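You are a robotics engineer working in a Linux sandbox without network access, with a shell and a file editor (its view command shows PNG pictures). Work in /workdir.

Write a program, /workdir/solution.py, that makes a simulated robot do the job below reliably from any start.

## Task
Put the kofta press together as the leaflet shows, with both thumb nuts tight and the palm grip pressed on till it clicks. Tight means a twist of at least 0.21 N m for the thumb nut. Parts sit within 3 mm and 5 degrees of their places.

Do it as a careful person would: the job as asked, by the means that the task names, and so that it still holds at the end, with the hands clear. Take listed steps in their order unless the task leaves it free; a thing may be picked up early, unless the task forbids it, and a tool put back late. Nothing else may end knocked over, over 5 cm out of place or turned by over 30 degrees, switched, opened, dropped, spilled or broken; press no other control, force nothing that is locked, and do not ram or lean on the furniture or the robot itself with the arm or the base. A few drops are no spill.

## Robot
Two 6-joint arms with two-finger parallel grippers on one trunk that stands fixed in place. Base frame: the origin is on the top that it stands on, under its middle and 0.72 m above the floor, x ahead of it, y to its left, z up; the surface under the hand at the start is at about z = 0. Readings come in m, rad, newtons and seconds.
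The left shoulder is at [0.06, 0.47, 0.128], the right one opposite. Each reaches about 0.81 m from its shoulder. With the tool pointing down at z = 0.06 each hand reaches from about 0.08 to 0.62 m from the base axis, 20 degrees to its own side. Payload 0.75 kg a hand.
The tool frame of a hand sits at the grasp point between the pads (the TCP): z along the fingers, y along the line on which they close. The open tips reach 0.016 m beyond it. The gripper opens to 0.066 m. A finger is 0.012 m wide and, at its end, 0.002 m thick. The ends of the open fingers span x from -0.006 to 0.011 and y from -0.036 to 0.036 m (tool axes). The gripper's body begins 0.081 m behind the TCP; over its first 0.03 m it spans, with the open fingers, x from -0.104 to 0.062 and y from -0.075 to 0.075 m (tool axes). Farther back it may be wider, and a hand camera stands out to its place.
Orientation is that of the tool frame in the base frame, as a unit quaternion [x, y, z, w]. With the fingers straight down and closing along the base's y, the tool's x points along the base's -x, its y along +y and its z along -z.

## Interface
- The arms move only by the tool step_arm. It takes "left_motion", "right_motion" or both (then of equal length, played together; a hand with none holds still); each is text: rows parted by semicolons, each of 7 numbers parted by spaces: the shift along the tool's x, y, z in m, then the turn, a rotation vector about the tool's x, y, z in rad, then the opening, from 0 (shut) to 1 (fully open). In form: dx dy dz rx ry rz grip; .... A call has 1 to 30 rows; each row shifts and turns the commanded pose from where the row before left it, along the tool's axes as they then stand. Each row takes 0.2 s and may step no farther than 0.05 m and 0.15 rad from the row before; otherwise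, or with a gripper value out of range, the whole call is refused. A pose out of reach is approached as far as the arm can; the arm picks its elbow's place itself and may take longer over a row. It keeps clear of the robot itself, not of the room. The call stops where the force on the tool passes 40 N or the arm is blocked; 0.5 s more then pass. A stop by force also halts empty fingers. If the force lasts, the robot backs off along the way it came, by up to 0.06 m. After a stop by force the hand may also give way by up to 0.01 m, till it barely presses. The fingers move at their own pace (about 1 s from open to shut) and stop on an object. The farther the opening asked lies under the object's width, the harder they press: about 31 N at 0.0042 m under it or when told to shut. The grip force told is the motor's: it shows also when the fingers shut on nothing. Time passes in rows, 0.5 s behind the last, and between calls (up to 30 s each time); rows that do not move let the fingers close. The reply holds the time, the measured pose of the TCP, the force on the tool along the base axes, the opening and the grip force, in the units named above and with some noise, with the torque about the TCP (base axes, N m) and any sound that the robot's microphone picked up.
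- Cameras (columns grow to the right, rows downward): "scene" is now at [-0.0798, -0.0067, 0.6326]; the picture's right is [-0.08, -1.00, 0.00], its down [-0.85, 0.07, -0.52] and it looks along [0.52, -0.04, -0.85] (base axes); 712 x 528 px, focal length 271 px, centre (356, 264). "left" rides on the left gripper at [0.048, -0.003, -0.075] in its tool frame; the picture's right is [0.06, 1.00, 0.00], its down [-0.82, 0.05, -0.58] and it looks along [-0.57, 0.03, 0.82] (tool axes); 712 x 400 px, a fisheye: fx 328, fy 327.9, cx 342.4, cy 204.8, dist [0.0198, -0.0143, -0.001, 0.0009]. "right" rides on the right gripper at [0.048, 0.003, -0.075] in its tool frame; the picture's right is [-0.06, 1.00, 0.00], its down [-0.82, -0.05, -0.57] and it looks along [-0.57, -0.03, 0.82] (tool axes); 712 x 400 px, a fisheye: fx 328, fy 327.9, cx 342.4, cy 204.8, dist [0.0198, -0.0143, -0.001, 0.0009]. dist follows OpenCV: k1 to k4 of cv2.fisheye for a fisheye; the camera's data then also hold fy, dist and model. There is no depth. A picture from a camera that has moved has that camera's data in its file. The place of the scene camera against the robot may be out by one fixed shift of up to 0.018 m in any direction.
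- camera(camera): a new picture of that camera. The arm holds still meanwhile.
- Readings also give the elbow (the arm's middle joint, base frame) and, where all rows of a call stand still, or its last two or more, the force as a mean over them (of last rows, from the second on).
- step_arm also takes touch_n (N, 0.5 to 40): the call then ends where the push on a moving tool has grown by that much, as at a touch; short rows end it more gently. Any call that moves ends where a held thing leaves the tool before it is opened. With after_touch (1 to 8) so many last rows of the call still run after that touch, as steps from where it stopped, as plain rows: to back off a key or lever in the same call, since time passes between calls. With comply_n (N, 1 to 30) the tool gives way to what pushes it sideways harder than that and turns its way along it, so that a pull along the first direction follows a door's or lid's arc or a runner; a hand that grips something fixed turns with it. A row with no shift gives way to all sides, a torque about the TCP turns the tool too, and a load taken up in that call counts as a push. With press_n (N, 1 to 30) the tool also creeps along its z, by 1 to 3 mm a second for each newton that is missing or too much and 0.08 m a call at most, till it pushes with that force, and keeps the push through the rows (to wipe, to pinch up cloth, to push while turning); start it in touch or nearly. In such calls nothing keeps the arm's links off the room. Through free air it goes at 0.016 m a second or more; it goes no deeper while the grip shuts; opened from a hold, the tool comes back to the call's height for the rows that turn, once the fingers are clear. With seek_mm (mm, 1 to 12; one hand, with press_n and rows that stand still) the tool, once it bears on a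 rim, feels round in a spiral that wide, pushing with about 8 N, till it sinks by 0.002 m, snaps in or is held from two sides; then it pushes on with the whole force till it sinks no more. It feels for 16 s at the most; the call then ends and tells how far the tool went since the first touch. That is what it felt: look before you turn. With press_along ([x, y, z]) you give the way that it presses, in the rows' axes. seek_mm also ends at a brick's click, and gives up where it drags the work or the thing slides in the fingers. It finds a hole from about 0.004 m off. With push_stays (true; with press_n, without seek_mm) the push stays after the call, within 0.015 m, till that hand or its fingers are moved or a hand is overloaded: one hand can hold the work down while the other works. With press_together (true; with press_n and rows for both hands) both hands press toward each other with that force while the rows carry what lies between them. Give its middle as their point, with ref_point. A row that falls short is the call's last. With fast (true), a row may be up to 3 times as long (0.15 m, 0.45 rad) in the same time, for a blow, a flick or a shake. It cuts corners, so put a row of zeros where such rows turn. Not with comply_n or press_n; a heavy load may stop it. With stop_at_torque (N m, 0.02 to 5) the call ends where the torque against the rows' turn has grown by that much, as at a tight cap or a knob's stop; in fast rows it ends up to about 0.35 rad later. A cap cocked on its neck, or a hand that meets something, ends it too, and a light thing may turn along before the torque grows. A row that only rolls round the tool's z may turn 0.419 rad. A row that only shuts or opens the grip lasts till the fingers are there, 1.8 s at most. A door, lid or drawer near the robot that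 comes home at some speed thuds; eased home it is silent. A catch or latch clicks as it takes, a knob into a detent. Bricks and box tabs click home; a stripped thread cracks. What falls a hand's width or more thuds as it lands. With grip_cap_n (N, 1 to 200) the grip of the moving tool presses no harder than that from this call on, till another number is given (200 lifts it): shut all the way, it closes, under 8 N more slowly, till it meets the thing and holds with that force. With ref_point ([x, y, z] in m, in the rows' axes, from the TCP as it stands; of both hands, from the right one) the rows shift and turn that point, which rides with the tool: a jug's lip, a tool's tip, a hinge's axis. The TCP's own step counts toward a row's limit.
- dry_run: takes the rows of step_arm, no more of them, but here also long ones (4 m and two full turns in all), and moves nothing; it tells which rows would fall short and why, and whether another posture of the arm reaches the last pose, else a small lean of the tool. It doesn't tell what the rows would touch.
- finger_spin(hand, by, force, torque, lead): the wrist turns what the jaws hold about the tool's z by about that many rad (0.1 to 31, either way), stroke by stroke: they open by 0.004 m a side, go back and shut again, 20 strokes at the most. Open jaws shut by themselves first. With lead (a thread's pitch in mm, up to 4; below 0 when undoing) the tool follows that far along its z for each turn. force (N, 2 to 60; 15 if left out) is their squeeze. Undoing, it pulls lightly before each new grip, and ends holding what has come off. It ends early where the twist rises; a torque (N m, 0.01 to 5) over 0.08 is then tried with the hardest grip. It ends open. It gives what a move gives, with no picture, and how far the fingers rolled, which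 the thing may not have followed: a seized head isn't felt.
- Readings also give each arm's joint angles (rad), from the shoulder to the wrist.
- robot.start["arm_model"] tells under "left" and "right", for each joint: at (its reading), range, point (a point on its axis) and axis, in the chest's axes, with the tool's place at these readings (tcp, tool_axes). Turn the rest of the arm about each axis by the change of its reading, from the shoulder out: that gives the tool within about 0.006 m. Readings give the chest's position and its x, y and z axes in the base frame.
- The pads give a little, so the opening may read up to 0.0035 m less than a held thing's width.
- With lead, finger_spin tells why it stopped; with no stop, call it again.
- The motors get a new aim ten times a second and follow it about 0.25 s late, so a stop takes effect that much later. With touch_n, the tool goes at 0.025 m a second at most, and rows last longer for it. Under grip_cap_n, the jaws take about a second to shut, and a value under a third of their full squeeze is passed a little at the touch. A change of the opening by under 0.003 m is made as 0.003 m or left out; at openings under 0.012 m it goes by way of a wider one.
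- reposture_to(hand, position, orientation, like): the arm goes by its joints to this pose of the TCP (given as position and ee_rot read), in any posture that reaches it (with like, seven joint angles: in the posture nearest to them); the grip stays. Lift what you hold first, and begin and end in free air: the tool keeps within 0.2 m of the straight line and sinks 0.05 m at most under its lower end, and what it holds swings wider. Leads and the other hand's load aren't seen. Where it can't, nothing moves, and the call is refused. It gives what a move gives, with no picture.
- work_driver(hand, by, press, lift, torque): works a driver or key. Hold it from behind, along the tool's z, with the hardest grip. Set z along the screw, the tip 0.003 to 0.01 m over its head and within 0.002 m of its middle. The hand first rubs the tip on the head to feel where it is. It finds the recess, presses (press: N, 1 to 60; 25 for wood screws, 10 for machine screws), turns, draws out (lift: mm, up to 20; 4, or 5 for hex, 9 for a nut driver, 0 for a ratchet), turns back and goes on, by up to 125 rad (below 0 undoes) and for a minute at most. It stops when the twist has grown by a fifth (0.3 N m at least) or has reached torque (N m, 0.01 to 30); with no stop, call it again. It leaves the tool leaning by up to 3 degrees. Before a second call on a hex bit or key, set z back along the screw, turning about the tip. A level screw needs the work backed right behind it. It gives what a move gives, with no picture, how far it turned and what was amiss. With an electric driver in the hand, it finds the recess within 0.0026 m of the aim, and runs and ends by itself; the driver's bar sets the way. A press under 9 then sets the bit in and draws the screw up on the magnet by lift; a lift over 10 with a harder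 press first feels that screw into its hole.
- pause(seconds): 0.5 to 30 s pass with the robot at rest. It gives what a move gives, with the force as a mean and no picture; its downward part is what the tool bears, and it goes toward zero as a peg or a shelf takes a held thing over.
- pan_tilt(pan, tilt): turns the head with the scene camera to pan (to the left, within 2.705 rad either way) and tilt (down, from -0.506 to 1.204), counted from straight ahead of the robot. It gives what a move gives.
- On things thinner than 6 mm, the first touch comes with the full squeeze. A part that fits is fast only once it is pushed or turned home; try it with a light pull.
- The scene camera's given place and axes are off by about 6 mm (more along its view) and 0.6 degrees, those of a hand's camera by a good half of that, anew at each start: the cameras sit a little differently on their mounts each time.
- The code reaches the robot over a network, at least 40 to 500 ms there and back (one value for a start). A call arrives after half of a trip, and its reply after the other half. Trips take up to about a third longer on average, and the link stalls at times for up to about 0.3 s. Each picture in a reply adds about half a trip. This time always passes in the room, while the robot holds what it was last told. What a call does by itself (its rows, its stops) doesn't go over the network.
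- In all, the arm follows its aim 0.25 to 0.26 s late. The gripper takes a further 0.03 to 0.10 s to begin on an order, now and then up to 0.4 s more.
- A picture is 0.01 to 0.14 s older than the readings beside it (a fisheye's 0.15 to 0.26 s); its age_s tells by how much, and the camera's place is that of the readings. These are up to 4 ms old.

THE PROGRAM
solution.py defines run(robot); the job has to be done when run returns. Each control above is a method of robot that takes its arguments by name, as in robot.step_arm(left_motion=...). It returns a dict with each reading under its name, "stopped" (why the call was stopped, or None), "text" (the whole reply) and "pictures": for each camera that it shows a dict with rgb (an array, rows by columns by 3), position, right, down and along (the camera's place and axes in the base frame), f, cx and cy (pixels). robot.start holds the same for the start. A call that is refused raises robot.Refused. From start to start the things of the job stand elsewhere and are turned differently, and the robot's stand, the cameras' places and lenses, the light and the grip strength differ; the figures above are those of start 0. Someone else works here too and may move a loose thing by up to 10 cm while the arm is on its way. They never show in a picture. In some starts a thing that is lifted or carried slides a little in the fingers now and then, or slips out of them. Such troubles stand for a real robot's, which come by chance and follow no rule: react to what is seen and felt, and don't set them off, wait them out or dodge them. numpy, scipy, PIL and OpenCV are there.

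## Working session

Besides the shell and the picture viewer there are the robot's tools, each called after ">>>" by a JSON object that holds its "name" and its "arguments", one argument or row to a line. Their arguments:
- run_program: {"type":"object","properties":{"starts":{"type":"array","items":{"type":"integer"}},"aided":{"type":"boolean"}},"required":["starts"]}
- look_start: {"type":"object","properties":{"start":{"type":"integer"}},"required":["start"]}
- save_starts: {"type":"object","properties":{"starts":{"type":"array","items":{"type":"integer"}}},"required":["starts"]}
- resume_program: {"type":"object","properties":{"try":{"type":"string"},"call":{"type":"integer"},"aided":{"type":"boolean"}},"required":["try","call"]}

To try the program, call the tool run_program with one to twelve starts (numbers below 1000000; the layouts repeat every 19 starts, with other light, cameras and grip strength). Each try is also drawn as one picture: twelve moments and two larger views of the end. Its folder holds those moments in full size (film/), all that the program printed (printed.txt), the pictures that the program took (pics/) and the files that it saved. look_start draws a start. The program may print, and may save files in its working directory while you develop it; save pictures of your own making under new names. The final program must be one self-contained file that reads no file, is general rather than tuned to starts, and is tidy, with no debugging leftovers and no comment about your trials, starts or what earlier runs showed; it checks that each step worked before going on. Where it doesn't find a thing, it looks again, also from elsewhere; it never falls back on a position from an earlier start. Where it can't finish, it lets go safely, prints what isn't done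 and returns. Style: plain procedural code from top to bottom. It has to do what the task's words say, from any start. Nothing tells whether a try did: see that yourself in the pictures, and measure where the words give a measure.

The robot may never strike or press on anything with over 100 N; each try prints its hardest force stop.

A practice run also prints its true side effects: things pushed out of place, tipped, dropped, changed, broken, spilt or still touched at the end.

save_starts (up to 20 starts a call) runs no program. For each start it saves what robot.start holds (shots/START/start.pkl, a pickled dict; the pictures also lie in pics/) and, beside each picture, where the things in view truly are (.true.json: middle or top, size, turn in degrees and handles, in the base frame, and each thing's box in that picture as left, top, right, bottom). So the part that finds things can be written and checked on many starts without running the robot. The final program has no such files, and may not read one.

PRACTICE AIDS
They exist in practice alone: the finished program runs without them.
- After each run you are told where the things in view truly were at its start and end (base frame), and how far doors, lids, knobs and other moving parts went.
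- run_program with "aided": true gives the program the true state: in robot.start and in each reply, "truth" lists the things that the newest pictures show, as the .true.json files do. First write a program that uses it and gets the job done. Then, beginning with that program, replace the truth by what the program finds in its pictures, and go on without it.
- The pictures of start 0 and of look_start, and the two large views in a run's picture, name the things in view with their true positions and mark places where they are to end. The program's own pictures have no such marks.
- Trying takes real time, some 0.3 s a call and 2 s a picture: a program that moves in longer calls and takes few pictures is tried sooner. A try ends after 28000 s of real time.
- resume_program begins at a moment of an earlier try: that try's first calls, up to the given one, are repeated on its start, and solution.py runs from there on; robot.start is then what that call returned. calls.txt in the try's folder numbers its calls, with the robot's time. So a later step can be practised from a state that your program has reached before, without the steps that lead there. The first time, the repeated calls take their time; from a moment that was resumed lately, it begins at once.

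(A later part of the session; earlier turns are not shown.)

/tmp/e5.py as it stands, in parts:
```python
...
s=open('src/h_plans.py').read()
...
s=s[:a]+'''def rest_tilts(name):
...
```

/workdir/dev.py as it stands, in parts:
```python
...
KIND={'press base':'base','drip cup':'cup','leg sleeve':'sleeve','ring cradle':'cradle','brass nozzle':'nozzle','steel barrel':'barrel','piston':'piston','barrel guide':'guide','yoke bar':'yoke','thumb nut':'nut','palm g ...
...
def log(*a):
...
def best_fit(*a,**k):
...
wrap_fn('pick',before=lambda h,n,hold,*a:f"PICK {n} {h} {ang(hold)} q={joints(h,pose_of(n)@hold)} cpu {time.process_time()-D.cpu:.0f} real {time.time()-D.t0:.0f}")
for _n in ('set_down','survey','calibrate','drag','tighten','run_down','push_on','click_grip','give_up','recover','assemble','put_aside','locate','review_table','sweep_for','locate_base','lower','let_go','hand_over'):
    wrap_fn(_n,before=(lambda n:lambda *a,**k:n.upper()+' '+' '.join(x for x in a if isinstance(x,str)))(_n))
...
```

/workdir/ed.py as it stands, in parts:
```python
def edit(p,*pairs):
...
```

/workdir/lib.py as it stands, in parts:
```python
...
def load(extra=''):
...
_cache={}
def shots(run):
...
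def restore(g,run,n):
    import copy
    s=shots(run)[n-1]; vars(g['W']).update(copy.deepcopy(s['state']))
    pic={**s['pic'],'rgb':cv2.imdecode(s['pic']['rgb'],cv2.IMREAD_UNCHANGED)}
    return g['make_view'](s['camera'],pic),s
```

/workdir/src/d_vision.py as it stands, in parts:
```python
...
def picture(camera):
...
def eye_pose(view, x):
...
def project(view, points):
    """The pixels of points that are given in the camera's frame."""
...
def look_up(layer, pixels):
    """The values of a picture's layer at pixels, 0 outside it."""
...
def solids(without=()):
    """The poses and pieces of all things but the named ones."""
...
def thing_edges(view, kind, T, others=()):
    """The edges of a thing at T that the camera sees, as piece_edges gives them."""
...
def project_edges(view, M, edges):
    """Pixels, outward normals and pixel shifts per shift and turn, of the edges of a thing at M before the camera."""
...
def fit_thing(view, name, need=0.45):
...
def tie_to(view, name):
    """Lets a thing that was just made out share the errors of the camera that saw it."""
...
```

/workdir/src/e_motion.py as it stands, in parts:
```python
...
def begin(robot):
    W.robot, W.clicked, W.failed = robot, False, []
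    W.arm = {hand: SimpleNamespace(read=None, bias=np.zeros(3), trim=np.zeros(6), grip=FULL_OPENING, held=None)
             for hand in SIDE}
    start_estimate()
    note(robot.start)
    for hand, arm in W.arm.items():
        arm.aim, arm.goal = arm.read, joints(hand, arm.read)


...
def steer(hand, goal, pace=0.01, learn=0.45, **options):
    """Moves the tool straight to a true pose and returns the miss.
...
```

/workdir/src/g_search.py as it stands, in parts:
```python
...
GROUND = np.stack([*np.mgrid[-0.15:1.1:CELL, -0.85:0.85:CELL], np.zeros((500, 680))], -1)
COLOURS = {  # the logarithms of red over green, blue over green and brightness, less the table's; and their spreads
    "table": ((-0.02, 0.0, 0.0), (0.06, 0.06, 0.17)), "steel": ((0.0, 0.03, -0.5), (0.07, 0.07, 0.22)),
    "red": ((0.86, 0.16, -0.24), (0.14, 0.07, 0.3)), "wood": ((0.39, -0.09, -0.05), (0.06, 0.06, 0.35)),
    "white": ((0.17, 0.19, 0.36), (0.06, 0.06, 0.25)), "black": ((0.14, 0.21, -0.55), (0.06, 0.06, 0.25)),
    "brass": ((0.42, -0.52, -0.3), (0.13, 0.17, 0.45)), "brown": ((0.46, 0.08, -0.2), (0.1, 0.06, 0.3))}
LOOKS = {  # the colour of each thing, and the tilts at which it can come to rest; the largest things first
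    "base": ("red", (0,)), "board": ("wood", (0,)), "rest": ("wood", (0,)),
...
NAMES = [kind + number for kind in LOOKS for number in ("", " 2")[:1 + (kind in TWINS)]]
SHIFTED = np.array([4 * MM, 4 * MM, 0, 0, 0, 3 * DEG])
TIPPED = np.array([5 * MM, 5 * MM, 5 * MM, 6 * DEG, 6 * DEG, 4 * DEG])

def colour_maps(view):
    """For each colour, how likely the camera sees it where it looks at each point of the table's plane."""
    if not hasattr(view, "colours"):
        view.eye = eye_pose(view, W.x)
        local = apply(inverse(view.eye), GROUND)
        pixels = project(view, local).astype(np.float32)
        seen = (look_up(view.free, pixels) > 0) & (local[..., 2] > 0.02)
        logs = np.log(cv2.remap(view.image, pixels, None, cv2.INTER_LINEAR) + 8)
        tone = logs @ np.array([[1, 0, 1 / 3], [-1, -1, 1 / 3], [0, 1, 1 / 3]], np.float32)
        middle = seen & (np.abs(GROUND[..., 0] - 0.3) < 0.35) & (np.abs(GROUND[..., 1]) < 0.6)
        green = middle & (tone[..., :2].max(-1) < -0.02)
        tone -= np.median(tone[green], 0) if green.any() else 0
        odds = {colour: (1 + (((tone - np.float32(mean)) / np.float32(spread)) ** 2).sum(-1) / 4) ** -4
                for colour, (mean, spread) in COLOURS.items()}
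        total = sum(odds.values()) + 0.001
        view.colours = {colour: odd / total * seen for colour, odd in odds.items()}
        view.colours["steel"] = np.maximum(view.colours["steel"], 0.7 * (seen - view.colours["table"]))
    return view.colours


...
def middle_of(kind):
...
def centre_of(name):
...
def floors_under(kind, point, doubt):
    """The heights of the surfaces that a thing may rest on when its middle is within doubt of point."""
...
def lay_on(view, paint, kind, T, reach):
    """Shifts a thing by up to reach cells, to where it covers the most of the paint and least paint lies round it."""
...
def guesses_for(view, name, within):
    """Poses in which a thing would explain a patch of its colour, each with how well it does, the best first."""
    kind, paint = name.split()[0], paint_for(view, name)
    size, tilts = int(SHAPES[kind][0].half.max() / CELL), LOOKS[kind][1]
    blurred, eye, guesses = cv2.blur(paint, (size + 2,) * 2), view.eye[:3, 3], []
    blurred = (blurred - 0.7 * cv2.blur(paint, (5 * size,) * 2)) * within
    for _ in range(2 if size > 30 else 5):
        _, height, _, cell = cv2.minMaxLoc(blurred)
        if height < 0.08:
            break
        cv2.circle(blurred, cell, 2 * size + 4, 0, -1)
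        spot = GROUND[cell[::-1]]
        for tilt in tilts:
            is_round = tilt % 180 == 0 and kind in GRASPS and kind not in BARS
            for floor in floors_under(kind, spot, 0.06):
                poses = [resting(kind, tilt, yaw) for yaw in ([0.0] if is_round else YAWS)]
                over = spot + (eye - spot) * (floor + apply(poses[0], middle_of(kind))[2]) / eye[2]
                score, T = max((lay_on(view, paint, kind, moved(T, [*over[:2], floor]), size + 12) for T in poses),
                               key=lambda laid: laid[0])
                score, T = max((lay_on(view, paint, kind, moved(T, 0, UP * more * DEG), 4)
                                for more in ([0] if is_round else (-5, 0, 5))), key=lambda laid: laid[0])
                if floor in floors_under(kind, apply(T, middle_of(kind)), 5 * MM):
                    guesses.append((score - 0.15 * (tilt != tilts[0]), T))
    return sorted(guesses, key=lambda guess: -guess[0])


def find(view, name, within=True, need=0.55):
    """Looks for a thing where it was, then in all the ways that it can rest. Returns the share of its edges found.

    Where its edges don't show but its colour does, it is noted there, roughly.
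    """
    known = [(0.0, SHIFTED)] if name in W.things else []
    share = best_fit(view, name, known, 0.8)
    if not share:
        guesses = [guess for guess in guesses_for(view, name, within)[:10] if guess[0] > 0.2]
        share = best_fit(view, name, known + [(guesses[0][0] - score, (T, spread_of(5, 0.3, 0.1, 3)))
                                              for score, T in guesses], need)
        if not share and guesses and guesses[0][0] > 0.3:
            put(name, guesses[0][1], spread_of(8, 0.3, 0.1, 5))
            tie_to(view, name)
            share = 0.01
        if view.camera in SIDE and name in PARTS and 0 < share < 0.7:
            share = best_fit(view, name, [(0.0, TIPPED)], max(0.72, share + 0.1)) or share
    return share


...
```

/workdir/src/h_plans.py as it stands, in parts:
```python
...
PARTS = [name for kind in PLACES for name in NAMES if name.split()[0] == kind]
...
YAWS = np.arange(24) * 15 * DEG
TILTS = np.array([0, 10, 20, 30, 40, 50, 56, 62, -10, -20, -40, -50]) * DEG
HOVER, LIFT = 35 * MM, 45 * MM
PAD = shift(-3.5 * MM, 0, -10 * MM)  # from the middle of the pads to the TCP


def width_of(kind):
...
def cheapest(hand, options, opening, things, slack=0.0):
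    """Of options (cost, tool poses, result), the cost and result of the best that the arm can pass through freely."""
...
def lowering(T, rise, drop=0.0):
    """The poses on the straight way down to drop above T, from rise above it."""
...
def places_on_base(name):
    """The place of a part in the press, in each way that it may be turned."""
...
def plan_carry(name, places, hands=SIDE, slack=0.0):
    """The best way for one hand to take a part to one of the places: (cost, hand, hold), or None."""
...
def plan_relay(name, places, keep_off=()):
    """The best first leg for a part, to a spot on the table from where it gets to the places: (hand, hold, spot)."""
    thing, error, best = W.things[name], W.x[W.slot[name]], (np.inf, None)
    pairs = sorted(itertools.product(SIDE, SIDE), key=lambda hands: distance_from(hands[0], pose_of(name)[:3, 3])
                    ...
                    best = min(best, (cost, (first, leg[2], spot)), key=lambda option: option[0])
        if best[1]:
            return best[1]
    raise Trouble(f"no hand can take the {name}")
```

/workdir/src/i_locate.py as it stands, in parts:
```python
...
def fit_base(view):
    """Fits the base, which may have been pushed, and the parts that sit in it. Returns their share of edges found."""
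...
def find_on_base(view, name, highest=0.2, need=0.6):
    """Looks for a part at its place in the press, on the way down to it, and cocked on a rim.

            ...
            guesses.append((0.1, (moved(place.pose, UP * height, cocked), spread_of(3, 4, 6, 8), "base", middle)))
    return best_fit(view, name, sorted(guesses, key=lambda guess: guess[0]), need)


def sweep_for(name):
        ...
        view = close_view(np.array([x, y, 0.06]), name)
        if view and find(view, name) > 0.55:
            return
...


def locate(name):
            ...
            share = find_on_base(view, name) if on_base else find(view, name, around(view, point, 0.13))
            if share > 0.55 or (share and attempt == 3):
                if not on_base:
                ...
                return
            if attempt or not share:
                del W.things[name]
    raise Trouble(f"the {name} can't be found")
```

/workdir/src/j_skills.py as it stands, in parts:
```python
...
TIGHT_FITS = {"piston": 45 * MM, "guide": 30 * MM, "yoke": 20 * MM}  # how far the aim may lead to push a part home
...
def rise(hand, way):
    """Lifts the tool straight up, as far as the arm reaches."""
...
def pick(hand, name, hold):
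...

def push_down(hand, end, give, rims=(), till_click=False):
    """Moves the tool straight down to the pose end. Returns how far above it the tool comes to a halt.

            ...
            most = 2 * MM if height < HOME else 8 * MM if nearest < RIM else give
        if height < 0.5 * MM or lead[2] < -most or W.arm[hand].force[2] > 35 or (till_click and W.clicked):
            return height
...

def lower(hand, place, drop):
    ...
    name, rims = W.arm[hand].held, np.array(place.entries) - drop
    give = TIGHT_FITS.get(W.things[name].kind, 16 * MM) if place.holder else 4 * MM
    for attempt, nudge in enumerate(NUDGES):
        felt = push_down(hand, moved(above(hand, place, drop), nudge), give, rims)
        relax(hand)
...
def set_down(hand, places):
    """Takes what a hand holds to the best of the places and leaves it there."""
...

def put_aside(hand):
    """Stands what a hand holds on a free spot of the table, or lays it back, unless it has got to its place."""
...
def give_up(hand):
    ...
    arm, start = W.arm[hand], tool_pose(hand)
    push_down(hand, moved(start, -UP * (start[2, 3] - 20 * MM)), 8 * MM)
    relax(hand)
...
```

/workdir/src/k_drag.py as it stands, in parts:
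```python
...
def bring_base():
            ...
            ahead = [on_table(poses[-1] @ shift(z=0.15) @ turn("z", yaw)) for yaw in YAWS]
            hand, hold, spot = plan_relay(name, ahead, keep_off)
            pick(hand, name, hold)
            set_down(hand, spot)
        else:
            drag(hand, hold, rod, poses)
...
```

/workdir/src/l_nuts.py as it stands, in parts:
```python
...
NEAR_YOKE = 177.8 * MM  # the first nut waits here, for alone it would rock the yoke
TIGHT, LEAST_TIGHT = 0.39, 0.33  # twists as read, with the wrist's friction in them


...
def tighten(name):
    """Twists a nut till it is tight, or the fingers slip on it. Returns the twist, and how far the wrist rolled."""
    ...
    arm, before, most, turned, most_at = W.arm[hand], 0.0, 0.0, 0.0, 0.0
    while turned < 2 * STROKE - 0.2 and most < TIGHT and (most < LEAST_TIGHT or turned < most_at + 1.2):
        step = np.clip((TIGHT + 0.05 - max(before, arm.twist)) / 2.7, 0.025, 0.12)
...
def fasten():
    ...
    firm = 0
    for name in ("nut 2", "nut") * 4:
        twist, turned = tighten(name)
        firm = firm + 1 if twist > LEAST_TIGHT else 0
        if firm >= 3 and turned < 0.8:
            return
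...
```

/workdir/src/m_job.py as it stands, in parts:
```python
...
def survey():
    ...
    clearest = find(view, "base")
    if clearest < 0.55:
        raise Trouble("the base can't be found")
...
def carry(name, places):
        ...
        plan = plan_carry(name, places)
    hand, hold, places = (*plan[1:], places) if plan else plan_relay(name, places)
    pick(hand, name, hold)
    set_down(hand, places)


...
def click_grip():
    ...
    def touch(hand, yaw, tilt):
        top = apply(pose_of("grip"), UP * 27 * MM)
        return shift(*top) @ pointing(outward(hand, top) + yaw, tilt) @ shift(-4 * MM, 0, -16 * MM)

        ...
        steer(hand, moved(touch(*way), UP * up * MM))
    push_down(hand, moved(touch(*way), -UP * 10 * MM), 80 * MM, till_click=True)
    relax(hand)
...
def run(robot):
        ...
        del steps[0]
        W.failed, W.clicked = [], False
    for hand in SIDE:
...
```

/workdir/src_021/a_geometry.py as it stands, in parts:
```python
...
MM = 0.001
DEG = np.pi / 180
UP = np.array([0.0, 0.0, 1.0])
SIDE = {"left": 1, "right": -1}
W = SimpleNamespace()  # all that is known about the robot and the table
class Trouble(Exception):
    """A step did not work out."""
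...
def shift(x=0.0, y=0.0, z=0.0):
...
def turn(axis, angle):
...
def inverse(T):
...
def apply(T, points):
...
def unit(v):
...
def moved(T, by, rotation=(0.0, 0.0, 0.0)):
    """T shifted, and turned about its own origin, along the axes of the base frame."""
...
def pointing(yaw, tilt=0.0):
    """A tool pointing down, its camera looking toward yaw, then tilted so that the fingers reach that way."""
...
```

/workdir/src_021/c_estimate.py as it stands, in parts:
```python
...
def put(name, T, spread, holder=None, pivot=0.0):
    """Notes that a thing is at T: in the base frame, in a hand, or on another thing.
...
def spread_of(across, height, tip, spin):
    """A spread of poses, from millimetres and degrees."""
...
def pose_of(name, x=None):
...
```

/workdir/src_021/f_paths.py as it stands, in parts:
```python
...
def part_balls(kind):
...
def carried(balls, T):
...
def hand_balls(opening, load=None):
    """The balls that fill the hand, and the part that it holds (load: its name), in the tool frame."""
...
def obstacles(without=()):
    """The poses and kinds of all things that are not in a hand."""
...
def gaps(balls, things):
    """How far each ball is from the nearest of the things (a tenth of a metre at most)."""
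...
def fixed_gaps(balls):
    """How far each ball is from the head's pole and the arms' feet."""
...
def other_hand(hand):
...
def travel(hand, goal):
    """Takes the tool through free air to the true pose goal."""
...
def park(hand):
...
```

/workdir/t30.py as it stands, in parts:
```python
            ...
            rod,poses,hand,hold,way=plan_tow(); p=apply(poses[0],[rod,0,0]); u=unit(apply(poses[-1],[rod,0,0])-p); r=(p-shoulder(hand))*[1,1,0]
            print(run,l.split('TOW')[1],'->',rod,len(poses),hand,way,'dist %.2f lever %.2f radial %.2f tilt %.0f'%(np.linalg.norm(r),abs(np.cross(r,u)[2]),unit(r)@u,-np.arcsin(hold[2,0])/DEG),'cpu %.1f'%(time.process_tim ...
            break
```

View /workdir/v/a.png

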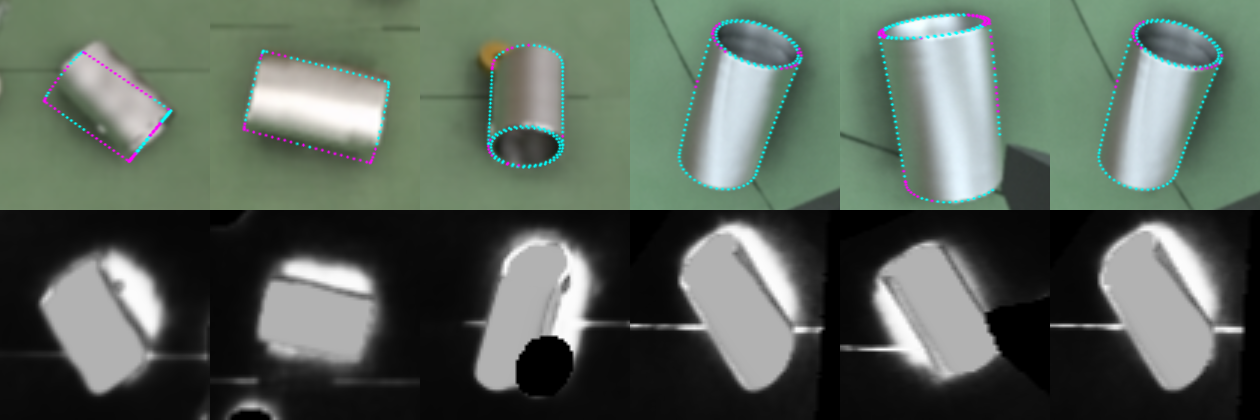

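```bash
cd /workdir && cp -r src src_023 && python - <<'E'
from ed import edit
edit('src/g_search.py',
('''def colour_maps(view):
    """For each colour, how likely the camera sees it where it looks at each point of the table's plane."""
    if not hasattr(view, "colours"):
        view.eye = eye_pose(view, W.x)
        local = apply(inverse(view.eye), GROUND)
        pixels = project(view, local).astype(np.float32)
        seen = (look_up(view.free, pixels) > 0) & (local[..., 2] > 0.02)
        logs = np.log(cv2.remap(view.image, pixels, None, cv2.INTER_LINEAR) + 8)
        tone = logs @ np.array([[1, 0, 1 / 3], [-1, -1, 1 / 3], [0, 1, 1 / 3]], np.float32)
        middle = seen & (np.abs(GROUND[..., 0] - 0.3) < 0.35) & (np.abs(GROUND[..., 1]) < 0.6)
        green = middle & (tone[..., :2].max(-1) < -0.02)
        tone -= np.median(tone[green], 0) if green.any() else 0
        odds = {colour: (1 + (((tone - np.float32(mean)) / np.float32(spread)) ** 2).sum(-1) / 4) ** -4
                for colour, (mean, spread) in COLOURS.items()}
        total = sum(odds.values()) + 0.001
        view.colours = {colour: odd / total * seen for colour, odd in odds.items()}
        view.colours["steel"] = np.maximum(view.colours["steel"], 0.7 * (seen - view.colours["table"]))
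    return view.colours
''','''def tone_at(view, pixels):
    logs = np.log(cv2.remap(view.image, pixels.astype(np.float32), None, cv2.INTER_LINEAR) + 8)
    return logs @ np.array([[1, 0, 1 / 3], [-1, -1, 1 / 3], [0, 1, 1 / 3]], np.float32)


def colour_maps(view):
    """For each colour, how likely the camera sees it where it looks at each point of the table's plane."""
    if not hasattr(view, "colours"):
        view.eye = eye_pose(view, W.x)
        local = apply(inverse(view.eye), GROUND)
        pixels = project(view, local)
        tone, seen = tone_at(view, pixels), (look_up(view.free, pixels) > 0) & (local[..., 2] > 0.02)
        middle = seen & (np.abs(GROUND[..., 0] - 0.3) < 0.35) & (np.abs(GROUND[..., 1]) < 0.6)
        green = middle & (tone[..., :2].max(-1) < -0.02)
        tone -= np.median(tone[green], 0) if green.any() else 0
        odds = {colour: (1 + (((tone - np.float32(mean)) / np.float32(spread)) ** 2).sum(-1) / 4) ** -4
                for colour, (mean, spread) in COLOURS.items()}
        total = sum(odds.values()) + 0.001
        view.colours = {colour: odd / total * seen for colour, odd in odds.items()}
        view.colours["steel"] = np.maximum(view.colours["steel"], 0.7 * (seen - view.colours["table"]))
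    return view.colours


def own_tone(view, name):
    """The middle tone that the picture shows just inside the outline of a thing."""
    T = pose_of(name)
    edges = thing_edges(view, W.things[name].kind, T, solids([name]))
    pixels, normals, _ = project_edges(view, inverse(eye_pose(view, W.x)) @ T, edges)
    return tone_at(view, (pixels - 3 * normals)[None, edges[3]])[0]
'''),
('''                score, T = max((lay_on(view, paint, kind, moved(T, [*over[:2], floor]), size + 12) for T in poses),
                               key=lambda laid: laid[0])
                score, T = max((lay_on(view, paint, kind, moved(T, 0, UP * more * DEG), 4)
                                for more in ([0] if is_round else (-5, 0, 5))), key=lambda laid: laid[0])
                if floor in floors_under(kind, apply(T, middle_of(kind)), 5 * MM):
                    guesses.append((score - 0.15 * (tilt != tilts[0]), T))
    return sorted(guesses, key=lambda guess: -guess[0])
''','''                laid = [lay_on(view, paint, kind, moved(T, [*over[:2], floor]), size + 12) for T in poses]
                score, T = max(laid, key=lambda guess: guess[0])
                best = max((lay_on(view, paint, kind, moved(T, 0, UP * more * DEG), 4)
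                            for more in ([0] if is_round else (-5, 0, 5))), key=lambda guess: guess[0])
                for score, T in laid[:12] if kind == "barrel" else [best]:  # the barrel's colour doesn't tell its turn
                    middle = apply(T, middle_of(kind))
                    misled = sum(other == kind and np.linalg.norm(middle - point) < 0.04 for other, point in W.mirages)
                    if floor in floors_under(kind, middle, 5 * MM) and fixed_gaps(np.r_[middle, 5 * MM]) > 0:
                        guesses.append((score - 0.15 * (tilt != tilts[0]) - 0.12 * misled * (view.camera == "scene"), T))
    return sorted((guess for guess in guesses if guess[0] > 0.2), key=lambda guess: -guess[0])
'''),
('''def find(view, name, within=True, need=0.55):
    """Looks for a thing where it was, then in all the ways that it can rest. Returns the share of its edges found.

    Where its edges don't show but its colour does, it is noted there, roughly.
    """
    known = [(0.0, SHIFTED)] if name in W.things else []
    share = best_fit(view, name, known, 0.8)
    if not share:
        guesses = [guess for guess in guesses_for(view, name, within)[:10] if guess[0] > 0.2]
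        share = best_fit(view, name, known + [(guesses[0][0] - score, (T, spread_of(5, 0.3, 0.1, 3)))
                                              for score, T in guesses], need)
        if not share and guesses and guesses[0][0] > 0.3:
            put(name, guesses[0][1], spread_of(8, 0.3, 0.1, 5))
            tie_to(view, name)
            share = 0.01
        if view.camera in SIDE and name in PARTS and 0 < share < 0.7:
            share = best_fit(view, name, [(0.0, TIPPED)], max(0.72, share + 0.1)) or share
    return share
''','''def find(view, name, within=True):
    """Looks for a thing where it was, then in all the ways that it can rest. Returns the share of its edges found.

    Where its colour shows but too few of its edges do, it is noted there for a closer look, and the share is ROUGH.
    """
    known = [(0.0, SHIFTED)] if name in W.things else []
    share = best_fit(view, name, known, 0.8)
    if share:
        return share
    laid = guesses_for(view, name, within)[:40 if name == "barrel" else 10]
    colour = laid[0][0] if laid else 0.0
    guesses = [(colour - score, (T, spread_of(5, 0.3, 0.1, 4))) for score, T in laid]
    share = best_fit(view, name, known + guesses, 0.47 if colour > 0.7 else 0.55)
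    if not share and colour > 0.3:
        before = W.x, W.P, W.things, W.slot
        T = pose_of(name) if best_fit(view, name, guesses, 0.3) else laid[0][1]
        W.x, W.P, W.things, W.slot = before
        put(name, T, spread_of(8, 0.3, 0.1, 5))
        tie_to(view, name)
        share = ROUGH
    if view.camera in SIDE and name in PARTS and 0 < share < 0.7:
        share = best_fit(view, name, [(0.0, TIPPED)], max(0.72, share + 0.1)) or share
    return share
'''),
('''SHIFTED = np.array''','''ROUGH = 0.01
SHIFTED = np.array'''))
edit('src/i_locate.py',
('if view and find(view, name) > 0.55:','if view and find(view, name) > ROUGH:'),
('if share > 0.55 or (share and attempt == 3):','if share > ROUGH or (share and attempt == 3):'),
('''            if attempt or not share:
                del W.things[name]
''','''            if attempt or not share:
                W.mirages.append((W.things.pop(name).kind, point))
'''))
edit('src/e_motion.py',('''    W.robot, W.clicked, W.failed = robot, False, []
''','''    W.robot, W.clicked = robot, False
    W.failed, W.mirages = [], []  # at the present step: the grasps that failed, and where a part only seemed to be
'''))
edit('src/m_job.py',('W.failed, W.clicked = [], False','W.failed, W.mirages, W.clicked = [], [], False'))
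edit('lib.py',("    pic={**s","    g['W'].mirages=s['state'].get('mirages',[])\n    pic={**s"))
E
cat > t37.py <<'E'
"""tones inside the outline of parts found on the base"""
import sys,glob,re,os,numpy as np,collections
from lib import *
import lib
g=load(); W=g['W']; globals().update({k:v for k,v in g.items() if k[0]!='_'})
R=collections.defaultdict(list)
for d in sorted(glob.glob('runs/02[23]_start*'))[int(sys.argv[1])::2]:
    run=os.path.basename(d); L=open(d+'/log.txt').read().split('\n'); lib._cache.clear()
    for i,l in enumerate(L):
        if 'LET_GO' in l:
            k=next(x for x in L[i:] if ' pic ' in x); n=int(re.search(r'pic (\d+)',k).group(1))
            m=re.findall(r'; ([a-z]+(?: 2)?):([0-9.]+)',k)
            if not m: continue
            name=m[0][0]; v,s=restore(g,run,n)
            if W.things[name].holder!='base': continue
            fit_base(v)
            if fit_thing(v,name): R[name.split()[0]].append(np.median(own_tone(v,name),0))
pickle.dump(dict(R),open(f'runs/tones{sys.argv[1]}.pkl','wb'))
E
export OMP_NUM_THREADS=1; (python t35.py 0 > a.txt 2>&1 & python t35.py 1 > b.txt 2>&1; wait); cat a.txt b.txt | tr ';' '\n' | grep -E "barrel|OFF|MISS|0\.01" | tr '\n' ';'; (python t37.py 0 & python t37.py 1; wait); python - <<'E'
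import pickle,numpy as np
A,B=[pickle.load(open(f'/workdir/runs/tones{i}.pkl','rb')) for i in (0,1)]
np.set_printoptions(precision=2,suppress=True); print()
for k in A:
    X=np.array(A[k]+B.get(k,[])); print(k,len(X),'min',X.min(0),'max',X.max(0))
E
```

```text
2:barrel 0.01; 62:nut 0.55 t90/0 OFF394 [0.171, -0.026, 0.182]; 66:barrel 0.01; 81:barrel 0.85; 44:sleeve 0.01;
cup 22 min [-0.05 -0.11  5.26] max [0.09 0.01 5.57]
sleeve 43 min [-0.05 -0.11  4.14] max [0.36 0.04 4.75]
cradle 21 min [-0.07 -0.08  5.05] max [0.05 0.03 5.52]
nozzle 21 min [ 0.14 -0.81  4.43] max [ 0.26 -0.59  5.17]
barrel 21 min [-0.06 -0.21  4.63] max [0.1  0.   5.34]
piston 21 min [-0.09 -0.1   4.9 ] max [0.04 0.03 5.21]
guide 21 min [-0.08 -0.09  4.3 ] max [0.09 0.05 4.64]
yoke 20 min [ 0.53 -0.12  4.5 ] max [0.74 0.01 4.78]
nut 40 min [ 0.   -0.82  4.31] max [ 0.26 -0.06  5.29]
grip 14 min [ 0.18 -0.3   4.48] max [ 0.33 -0.17  4.79]
```

```bash
cd /workdir && python - <<'E'
from ed import edit
edit('src/g_search.py',
('''def own_tone(view, name):
    """The middle tone that the picture shows just inside the outline of a thing."""
    T = pose_of(name)
    edges = thing_edges(view, W.things[name].kind, T, solids([name]))
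    pixels, normals, _ = project_edges(view, inverse(eye_pose(view, W.x)) @ T, edges)
    return tone_at(view, (pixels - 3 * normals)[None, edges[3]])[0]
''','''def fit_coloured(view, name, need):
    """Fits a thing, unless the hue just inside its outline shows that the edges are those of another."""
    share = fit_thing(view, name, need) or 0.0
    if share < need:
        return share
    kind, T = W.things[name].kind, pose_of(name)
    edges = thing_edges(view, kind, T, solids([name]))
    pixels, normals, _ = project_edges(view, inverse(eye_pose(view, W.x)) @ T, edges)
    hues = tone_at(view, (pixels - 3 * normals)[None])[0, edges[3], :2] - TABLE_HUE
    return share * ((np.linalg.norm(hues - COLOURS[LOOKS[kind][0]][0][:2], axis=1) < 0.25).sum() > 0.2 * len(hues))
'''),
('''LOOKS = {''','''TABLE_HUE = (-0.17, -0.2)
LOOKS = {'''))
edit('src/i_locate.py',('key=lambda guess: guess[0]), need)','key=lambda guess: guess[0]), need, fitter=fit_coloured)'))
edit('src/h_plans.py',
('''    """The best first leg for a part, to a spot on the table from where it gets to the places: (hand, hold, spot)."""
''','''    """The best first leg for a part, to a spot on the table from where it gets to the places: (hand, hold, spot) or None."""
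'''),
('''        if best[1]:
            return best[1]
    raise Trouble(f"no hand can take the {name}")
''','''        if best[1]:
            break
    return best[1]


def plan_shove(name):
    """The best way to push a part out of a tight spot with shut fingers: (hand, hold, way)."""
    T, kind, things, fist = pose_of(name), W.things[name].kind, obstacles([name]), hand_balls(0.0)
    balls, pushes, options = carried(part_balls(kind), T), [], []
    middle, floor, top = balls[:, :3].mean(0), (balls[:, 2] - balls[:, 3]).min(), (balls[:, 2] + balls[:, 3]).max()
    for yaw in YAWS:
        way = SHOVE * turn("z", yaw)[:3, 0]
        swept = balls + np.linspace(0, 1, 7)[:, None, None] * np.r_[way, 0]
        free = np.minimum(gaps(swept, things), fixed_gaps(swept)).min(1)
        cost = 25 * max(0, 0.04 - free[-1]) + 200 * max(0, min(0, free[0]) - free.min())
        pushes.append((cost + 8 * np.linalg.norm((middle + way)[:2] - (0.35, 0)), way))
    for cost, way in sorted(pushes, key=lambda push: push[0])[:8]:
        across = unit(np.cross(UP, way))
        for side, height in itertools.product((0, -0.3, 0.3), (4 * MM, min(top - floor - 3 * MM, 17 * MM))):
            start = np.r_[middle[:2], floor + height] + side * np.ptp(balls[:, :3] @ across) * across
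            ray = start + np.outer(np.arange(-0.13, 0, MM), unit(way))
            behind = ray[np.argmax(gaps(np.c_[ray, np.full(len(ray), 3 * MM)], [(T, kind)]) < 0)]
            for yaw, tilt in itertools.product(YAWS[::2], np.array([0, 25, -25, 50]) * DEG):
                tools = (shift(*behind - back * MM * unit(way)) @ pointing(yaw, tilt) @ TIP for back in (1, 4, 9, 15))
                tool = next((tool for tool in tools if gaps(carried(fist, tool), [(T, kind)]).min() > 0), None)
                if tool is not None:
                    options.append((cost + abs(side) + 20 * height + 0.5 * abs(tilt),
                                    [*lowering(tool, HOVER), moved(tool, way / 2), moved(tool, way)], (inverse(T) @ tool, way)))
    cost, push, hand = min(((*cheapest(hand, options, 0.0, things), hand) for hand in SIDE), key=lambda best: best[0])
    if push is None:
        raise Trouble(f"no hand can take the {name}")
    return hand, *push
'''),
('''HOVER, LIFT = 35 * MM, 45 * MM
''','''HOVER, LIFT, SHOVE = 35 * MM, 45 * MM, 45 * MM
'''),
('''PAD = shift(-3.5 * MM, 0, -10 * MM)  # from the middle of the pads to the TCP
''','''PAD = shift(-3.5 * MM, 0, -10 * MM)  # from the middle of the pads to the TCP
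TIP = shift(-4 * MM, 0, -16 * MM)  # from the ends of the shut fingers to the TCP
'''))
edit('src/j_skills.py',
('def push_down(hand, end, give, rims=(), till_click=False):','def push_down(hand, end, give, force, rims=(), till_click=False):'),
('W.arm[hand].force[2] > 35','W.arm[hand].force[2] > force'),
('''    give = TIGHT_FITS.get(W.things[name].kind, 16 * MM) if place.holder else 4 * MM
''','''    give, force = (TIGHT_FITS.get(W.things[name].kind, 16 * MM), 35) if place.holder else (4 * MM, 16)
'''),
('nudge), give, rims)','nudge), give, force, rims)'),
('20 * MM)), 8 * MM)','20 * MM)), 8 * MM, 20)'),
('''def put_aside(hand):''','''def shove(name):
    """Pushes a part that no hand can take into the open."""
    hand, hold, way = plan_shove(name)
    park(other_hand(hand))
    W.arm[hand].grip = 0.0
    travel(hand, moved(pose_of(name) @ hold, UP * HOVER))
    fit_thing(picture(hand), name)
    for up in (25, 20, 18, 10, 4, 0):
        steer(hand, moved(pose_of(name) @ hold, UP * up * MM))
    for share in (0.3, 0.6, 1.0):
        steer(hand, moved(pose_of(name) @ hold, share * way), pace=0.005, learn=0)
    rise(hand, LIFT)
    put(name, moved(pose_of(name), 0.7 * way), spread_of(8, 0.3, 0.1, 5))


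def move_on(name, plan):
    """Takes a part along a plan (hand, hold, places), or pushes it free if there is none."""
    if plan is None:
        return shove(name)
    hand, hold, places = plan
    pick(hand, name, hold)
    set_down(hand, places)


def put_aside(hand):'''))
edit('src/k_drag.py',
('''            hand, hold, spot = plan_relay(name, ahead, keep_off)
            pick(hand, name, hold)
            set_down(hand, spot)
''','''            move_on(name, plan_relay(name, ahead, keep_off))
'''))
edit('src/m_job.py',
('''    hand, hold, places = (*plan[1:], places) if plan else plan_relay(name, places)
    pick(hand, name, hold)
    set_down(hand, places)
''','''    move_on(name, (*plan[1:], places) if plan else plan_relay(name, places))
'''),
('@ shift(-4 * MM, 0, -16 * MM)','@ TIP'),
('80 * MM, till_click=True)','80 * MM, 35, till_click=True)'),
('if clearest < 0.55:','if clearest <= ROUGH:'))
edit('src/l_nuts.py',
('''    for name in ("nut 2", "nut") * 4:
        twist, turned = tighten(name)
        firm = firm + 1 if twist > LEAST_TIGHT else 0
''','''    for count, name in enumerate(("nut 2", "nut") * 6):
        twist, turned = tighten(name)
        firm = firm + 1 if twist > (FIRM if count < 6 else ENOUGH) else 0
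'''),
('''TIGHT, LEAST_TIGHT = 0.39, 0.33  # twists as read, with the wrist's friction in them
''','''TIGHT, FIRM, ENOUGH = 0.39, 0.33, 0.28  # twists as read, with the wrist's friction in them; weak fingers slip early
'''),
('most < LEAST_TIGHT or','most < FIRM or'))
edit('dev.py',("'hand_over')","'shove')"))
E
cat > t38.py <<'E'
"""shove plans, and on-base searches after drops"""
import sys,time,numpy as np
from lib import *
g=load(); W=g['W']; globals().update({k:v for k,v in g.items() if k[0]!='_'})
if sys.argv[1]=='shove':
  for run,n,name in (('023_start43',66,'sleeve 2'),('023_start40',150,'yoke')):
    v,s=restore(g,run,n); fit_thing(v,name); t=time.process_time(); hand,hold,way=plan_shove(name); T=pose_of(name)@hold
    print(run,hand,'centre',np.round(centre_of(name),3),'tip',np.round((T@inverse(TIP))[:3,3],3),'z',np.round(T[:3,2],2),'y',np.round(T[:3,1],2),'way',np.round(way,3),'cpu %.1f'%(time.process_time()-t))
    put(name,moved(pose_of(name),0.7*way),spread_of(1,1,1,1)); p=places_on_base(name); print('  then',bool(plan_carry(name,p)),bool(plan_relay(name,p)))
else:
  out=[]
  for i,s in enumerate(shots('drops')):
    if s['what']=='base':
        v,s=restore(g,'drops',i+1); name=s['lost']; W.things.pop(name,None); fit_base(v); sh=find_on_base(v,name)
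        if sh: out.append(f"{s['run']}:{s['n']} {name} {sh:.2f} {np.round(centre_of(name),3)} {[t['centre'] for t in s['truth'] if KIND[t['name']]==name.split()[0]]}")
  print('\n'.join(out))
E
export OMP_NUM_THREADS=1; (python t38.py shove > a.txt 2>&1 & python t38.py base > b.txt 2>&1; wait); cat a.txt b.txt
```

```text
023_start43 left centre [0.493 0.263 0.01 ] tip [0.493 0.276 0.015] z [ 0. -0. -1.] y [ 0.5   0.87 -0.  ] way [-0.    -0.045  0.   ] cpu 1.7
  then False True
023_start40 left centre [0.502 0.177 0.004] tip [0.519 0.194 0.006] z [ 0.37 -0.21 -0.91] y [0.5  0.87 0.  ] way [-0.032 -0.032  0.   ] cpu 2.3
  then True True
023_start39:182 nut 2 0.81 [ 0.427 -0.171  0.183] [[0.434, -0.167, 0.182], [0.31, -0.161, 0.184]]
023_start39:186 nut 2 0.88 [ 0.427 -0.171  0.183] [[0.433, -0.168, 0.182], [0.31, -0.161, 0.184]]
023_start41:36 sleeve 0.91 [ 0.306 -0.037  0.04 ] [[0.312, -0.041, 0.041], [0.533, -0.101, 0.025]]
023_start45:35 sleeve 0.75 [ 0.283 -0.088  0.137] [[0.294, 0.262, 0.037], [0.397, -0.013, 0.009]]
023_start45:237 nut 2 0.86 [ 0.171 -0.027  0.182] [[0.281, -0.085, 0.184], [0.171, -0.026, 0.182]]
023_start46:191 nut 2 0.89 [ 0.403 -0.134  0.183] [[0.399, -0.132, 0.182], [0.471, -0.233, 0.183]]
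023_start47:181 nut 2 0.91 [ 0.397 -0.103  0.183] [[0.394, -0.1, 0.182], [0.271, -0.089, 0.184]]
```

```bash
cd /workdir && ls && wc -l src/*.py && cat dev.py && cat build.py
```

```text
__pycache__
a.txt
b.txt
build.py
crop.py
dev.py
e1.py
ed.py
explore1.py
explore2.py
f13.sh
f9.sh
last.py
lg.sh
lib.py
lw.sh
meas.py
mk_drops.py
old
pics
resume.py
runs
sh.py
shots
solution.py
src
src_021
src_023
stalls.py
start0
t1.py
t10.py
t11.py
t12.py
t13.py
t14.py
t15.py
t16.py
t17.py
t18.py
t19.py
t2.py
t20.py
t21.py
t22.py
t23.py
t24.py
t25.py
t26.py
t27.py
t28.py
t29.py
t3.py
t30.py
t31.py
t32.py
t33.py
t34.py
t35.py
t36.py
t37.py
t38.py
t4.py
t5.py
t6.py
t7.py
t8.py
t9.py
tr.py
tw.sh
und.py
v
vis.py
x1.py
x2.py
xb.py
    94 src/a_geometry.py
   145 src/b_shapes.py
   133 src/c_estimate.py
   318 src/d_vision.py
   113 src/e_motion.py
   180 src/f_paths.py
   242 src/g_search.py
   241 src/h_plans.py
   115 src/i_locate.py
   275 src/j_skills.py
   117 src/k_drag.py
    80 src/l_nuts.py
   132 src/m_job.py
  2185 total


# ================================================================ dev harness (not part of the solution)
import pickle, time, traceback, os
DROPS=4
KIND={'press base':'base','drip cup':'cup','leg sleeve':'sleeve','ring cradle':'cradle','brass nozzle':'nozzle','steel barrel':'barrel','piston':'piston','barrel guide':'guide','yoke bar':'yoke','thumb nut':'nut','palm grip':'grip','wooden rest':'rest','drying board':'board','leaflet':'leaflet'}
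D=SimpleNamespace(lines=[],n=0,calls=0,truth=None,depth=0,t0=time.time(),view=None,fits=[],shots=[],cpu=time.process_time())
np.set_printoptions(precision=1,suppress=True,linewidth=200)
def log(*a):
    flush_view()
    D.lines.append(f"{D.calls:4d} "+' '*D.depth+' '.join(str(x) for x in a))
def m6(v): return np.r_[np.asarray(v[:3])/MM,np.asarray(v[3:])/DEG]
def flush_view():
    if D.view is None: return
    v,D.view=D.view,None
    D.lines.append(f"{D.calls:4d} "+' '*D.depth+f"pic {D.n} {v.camera} "+' '.join(D.fits))
    im=v.image.clip(0,255).astype(np.uint8)[:,:,::-1].copy()
    for n in v.tried:
        if n not in W.things: continue
        T=pose_of(n); e=thing_edges(v,W.things[n].kind,T,solids([n]))
        if len(e[0])==0: continue
        px,nr,_=project_edges(v,inverse(eye_pose(v,W.x))@T,e); off,w=match_edges(v,px,nr,e[4],1.2)
        for p,o,ww in zip(px,off,w): cv2.circle(im,tuple(int(round(c*16)) for c in p),10,(255,255,0) if ww>0.5 and abs(o)<1.2 else (255,0,255),-1,cv2.LINE_AA,4)
    cv2.putText(im,str(D.n),(5,15),0,0.5,(0,255,255)); cv2.imwrite(f'o{D.n:03d}.jpg',im)
class Spy:
    def __init__(s,r): s.r=r; s.start=r.start; s.Refused=r.Refused; D.truth=r.start.get('truth')
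    def __getattr__(s,k):
        def f(**a):
            flush_view()
            dropped=False
            if k=='step_arm' and D.dropping:
                key=D.dropping+'_motion'; rows=a[key].split('; '); n=int(D.rng.uniform(0.1,0.9)*len(rows))
                wide=min(1,(W.arm[D.dropping].opening+0.006)/FULL_OPENING)
                a[key]='; '.join(rows[:n]+[x.rsplit(' ',1)[0]+f' {wide:.3f}' for x in rows[n:n+3]]); D.dropping=None; dropped=True
            r=getattr(s.r,k)(**a); D.calls+=1
            if dropped: r=dict(r,stopped='TEST DROP'); log('TEST DROP at',np.round(r[key[:-7]+'_position'],3))
            if k=='camera':
                D.n+=1; D.truth=r.get('truth')
                D.shots.append(dict(n=D.n,camera=a['camera'],pic={q:(cv2.imencode('.png',z)[1] if q=='rgb' else z) for q,z in r['pictures'][a['camera']].items()},truth=D.truth,state=state()))
            else:
                extra=[l for l in r['text'].split('\n') if not l.startswith(('clock','left_','right_','chest','head','left joints','right joints','stops so far'))]
                if extra or r['stopped']: log('>>',k,extra)
            return r
        return f
def state():
    import copy
    return copy.deepcopy({k:(v.astype(np.float64) if k=='P' else v) for k,v in vars(W).items() if k not in('robot','reply')})
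def vs_truth(n):
    if not D.truth: return ''
    k=W.things[n].kind; T=pose_of(n)
    ts=[t for t in D.truth if KIND.get(t['name'])==k]
    if not ts: return ''
    c=apply(T,[0,0,HALF[k]*MM]); t=min(ts,key=lambda t:np.linalg.norm(c-t['centre']))
    return ' e%s t%.0f/%s'%(str(np.rint((c-t['centre'])/MM).astype(int)).replace('  ',' '),lean(T)/DEG,t['tilt'])
HALF=dict(base=96.5,cup=10,sleeve=25,cradle=4,nozzle=22,barrel=40,piston=66,guide=8.5,yoke=4,nut=7,grip=13.5,rest=8,board=22,leaflet=132)
def wrap_fn(name,before=None,after=None):
    if name not in globals(): return
    f=globals()[name]
    def g(*a,**k):
        if before: log(before(*a,**k)); D.depth+=1
        try: r=f(*a,**k)
        except Trouble as e:
            if before: log('TROUBLE',e)
            raise
        finally:
            if before: D.depth-=1
        if after:
            t=after(r,*a,**k)
            if t: log(t)
        return r
    globals()[name]=g
def _pic(r,*a,**k): D.view=r; r.tried=[]; D.fits=[]
def _fit(r,v,n,*a,**k):
    if r is not None and D.view is v:
        v.tried.append(n); D.fits.append(f"{n}:{r:.2f}"+vs_truth(n)+(' L'+str(m6(W.x[W.slot[n]])) if W.things[n].holder else '')+';')
def ang(T): return f"tilt {np.degrees(np.arccos(np.clip(-T[2,2],-1,1))):.0f}"
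def _best(r,v,n,gs,*a,**k):
    D.inside=False
    if D.view is v and gs:
        if n in W.things and (r or n!='base'): _fit(r,v,n)
        elif n not in W.things: D.fits.append(n+':none;')
_bf=best_fit
def best_fit(*a,**k):
    D.inside=True
    return _bf(*a,**k)
D.inside=False
wrap_fn('picture',after=_pic); wrap_fn('fit_thing',after=lambda *a,**k:None if D.inside else _fit(*a,**k)); wrap_fn('best_fit',after=_best)
wrap_fn('tighten',after=lambda r,n:f"tight {n} {r}")
wrap_fn('roll',after=lambda r,h,a,**k:f"roll {a:.2f} twist {W.arm[h].twist} {bool(r)}")
wrap_fn('send',after=lambda r,h,a,*x,**k:f"twist {W.arm[h].twist} F {W.arm[h].force} {W.arm[h].opening/MM:.1f}" if k.get('rest')==3 else '')
wrap_fn('plan_tow',after=lambda r:f"TOW {r[0]} {len(r[1])} {r[2]} {r[4]}")
wrap_fn('steer',after=lambda r,h,g,*a,**k:f"steer z={g[2,3]/MM:.1f} miss {m6(r)} trim {np.rint(W.arm[h].trim/MM).astype(int)} F {np.rint(W.arm[h].force).astype(int)}")
wrap_fn('set_grip',after=lambda r,h,o,*a,**k:f"grip {o/MM:.0f} -> {W.arm[h].opening/MM:.1f} {W.arm[h].squeeze}N")
wrap_fn('travel',after=lambda r,h,g,*a,**k:f"travel {h} {g[:3,3]/MM} {ang(g)} miss {m6(miss_of(h,g))[:3]}")
wrap_fn('pick',before=lambda h,n,hold,*a:f"PICK {n} {h} {ang(hold)} q={joints(h,pose_of(n)@hold)} cpu {time.process_time()-D.cpu:.0f} real {time.time()-D.t0:.0f}")
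for _n in ('set_down','survey','calibrate','drag','tighten','run_down','push_on','click_grip','give_up','recover','assemble','put_aside','locate','review_table','sweep_for','locate_base','lower','let_go','shove'):
    wrap_fn(_n,before=(lambda n:lambda *a,**k:n.upper()+' '+' '.join(x for x in a if isinstance(x,str)))(_n))
D.dropping=None; D.drops=[]
_follow=follow
def follow(hand,path):
    arm=W.arm[hand]
    if arm.held in D.drops: D.drops.remove(arm.held); D.dropping=hand
    return _follow(hand,path)
_run=run
def run(robot):
    D.rng=np.random.default_rng(int(abs(robot.start['left_position'][0]*1e4)+abs(robot.start['right_position'][1]*1e7)))
    if DROPS: D.drops=[str(x) for x in D.rng.choice(PARTS,DROPS,replace=False)]; log('DROPS',D.drops)
    try: _run(Spy(robot))
    except Exception: log(traceback.format_exc()); print(traceback.format_exc()[-90:])
    finally:
        log('END cpu',time.process_time()-D.cpu,'real',time.time()-D.t0)
        print('cpu',round(time.process_time()-D.cpu)); open('log.txt','w').write('\n'.join(D.lines)+'\n'); pickle.dump(D.shots,open('shots.pkl','wb'))
import glob,sys
src=''.join(open(f).read() for f in sorted(glob.glob('/workdir/src/[a-z]_*.py')))
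if 'final' not in sys.argv: src+=open('/workdir/dev.py').read()
compile(src,'solution.py','exec')
open('/workdir/solution.py','w').write(src); print(len(src.split('\n')),'lines')
```

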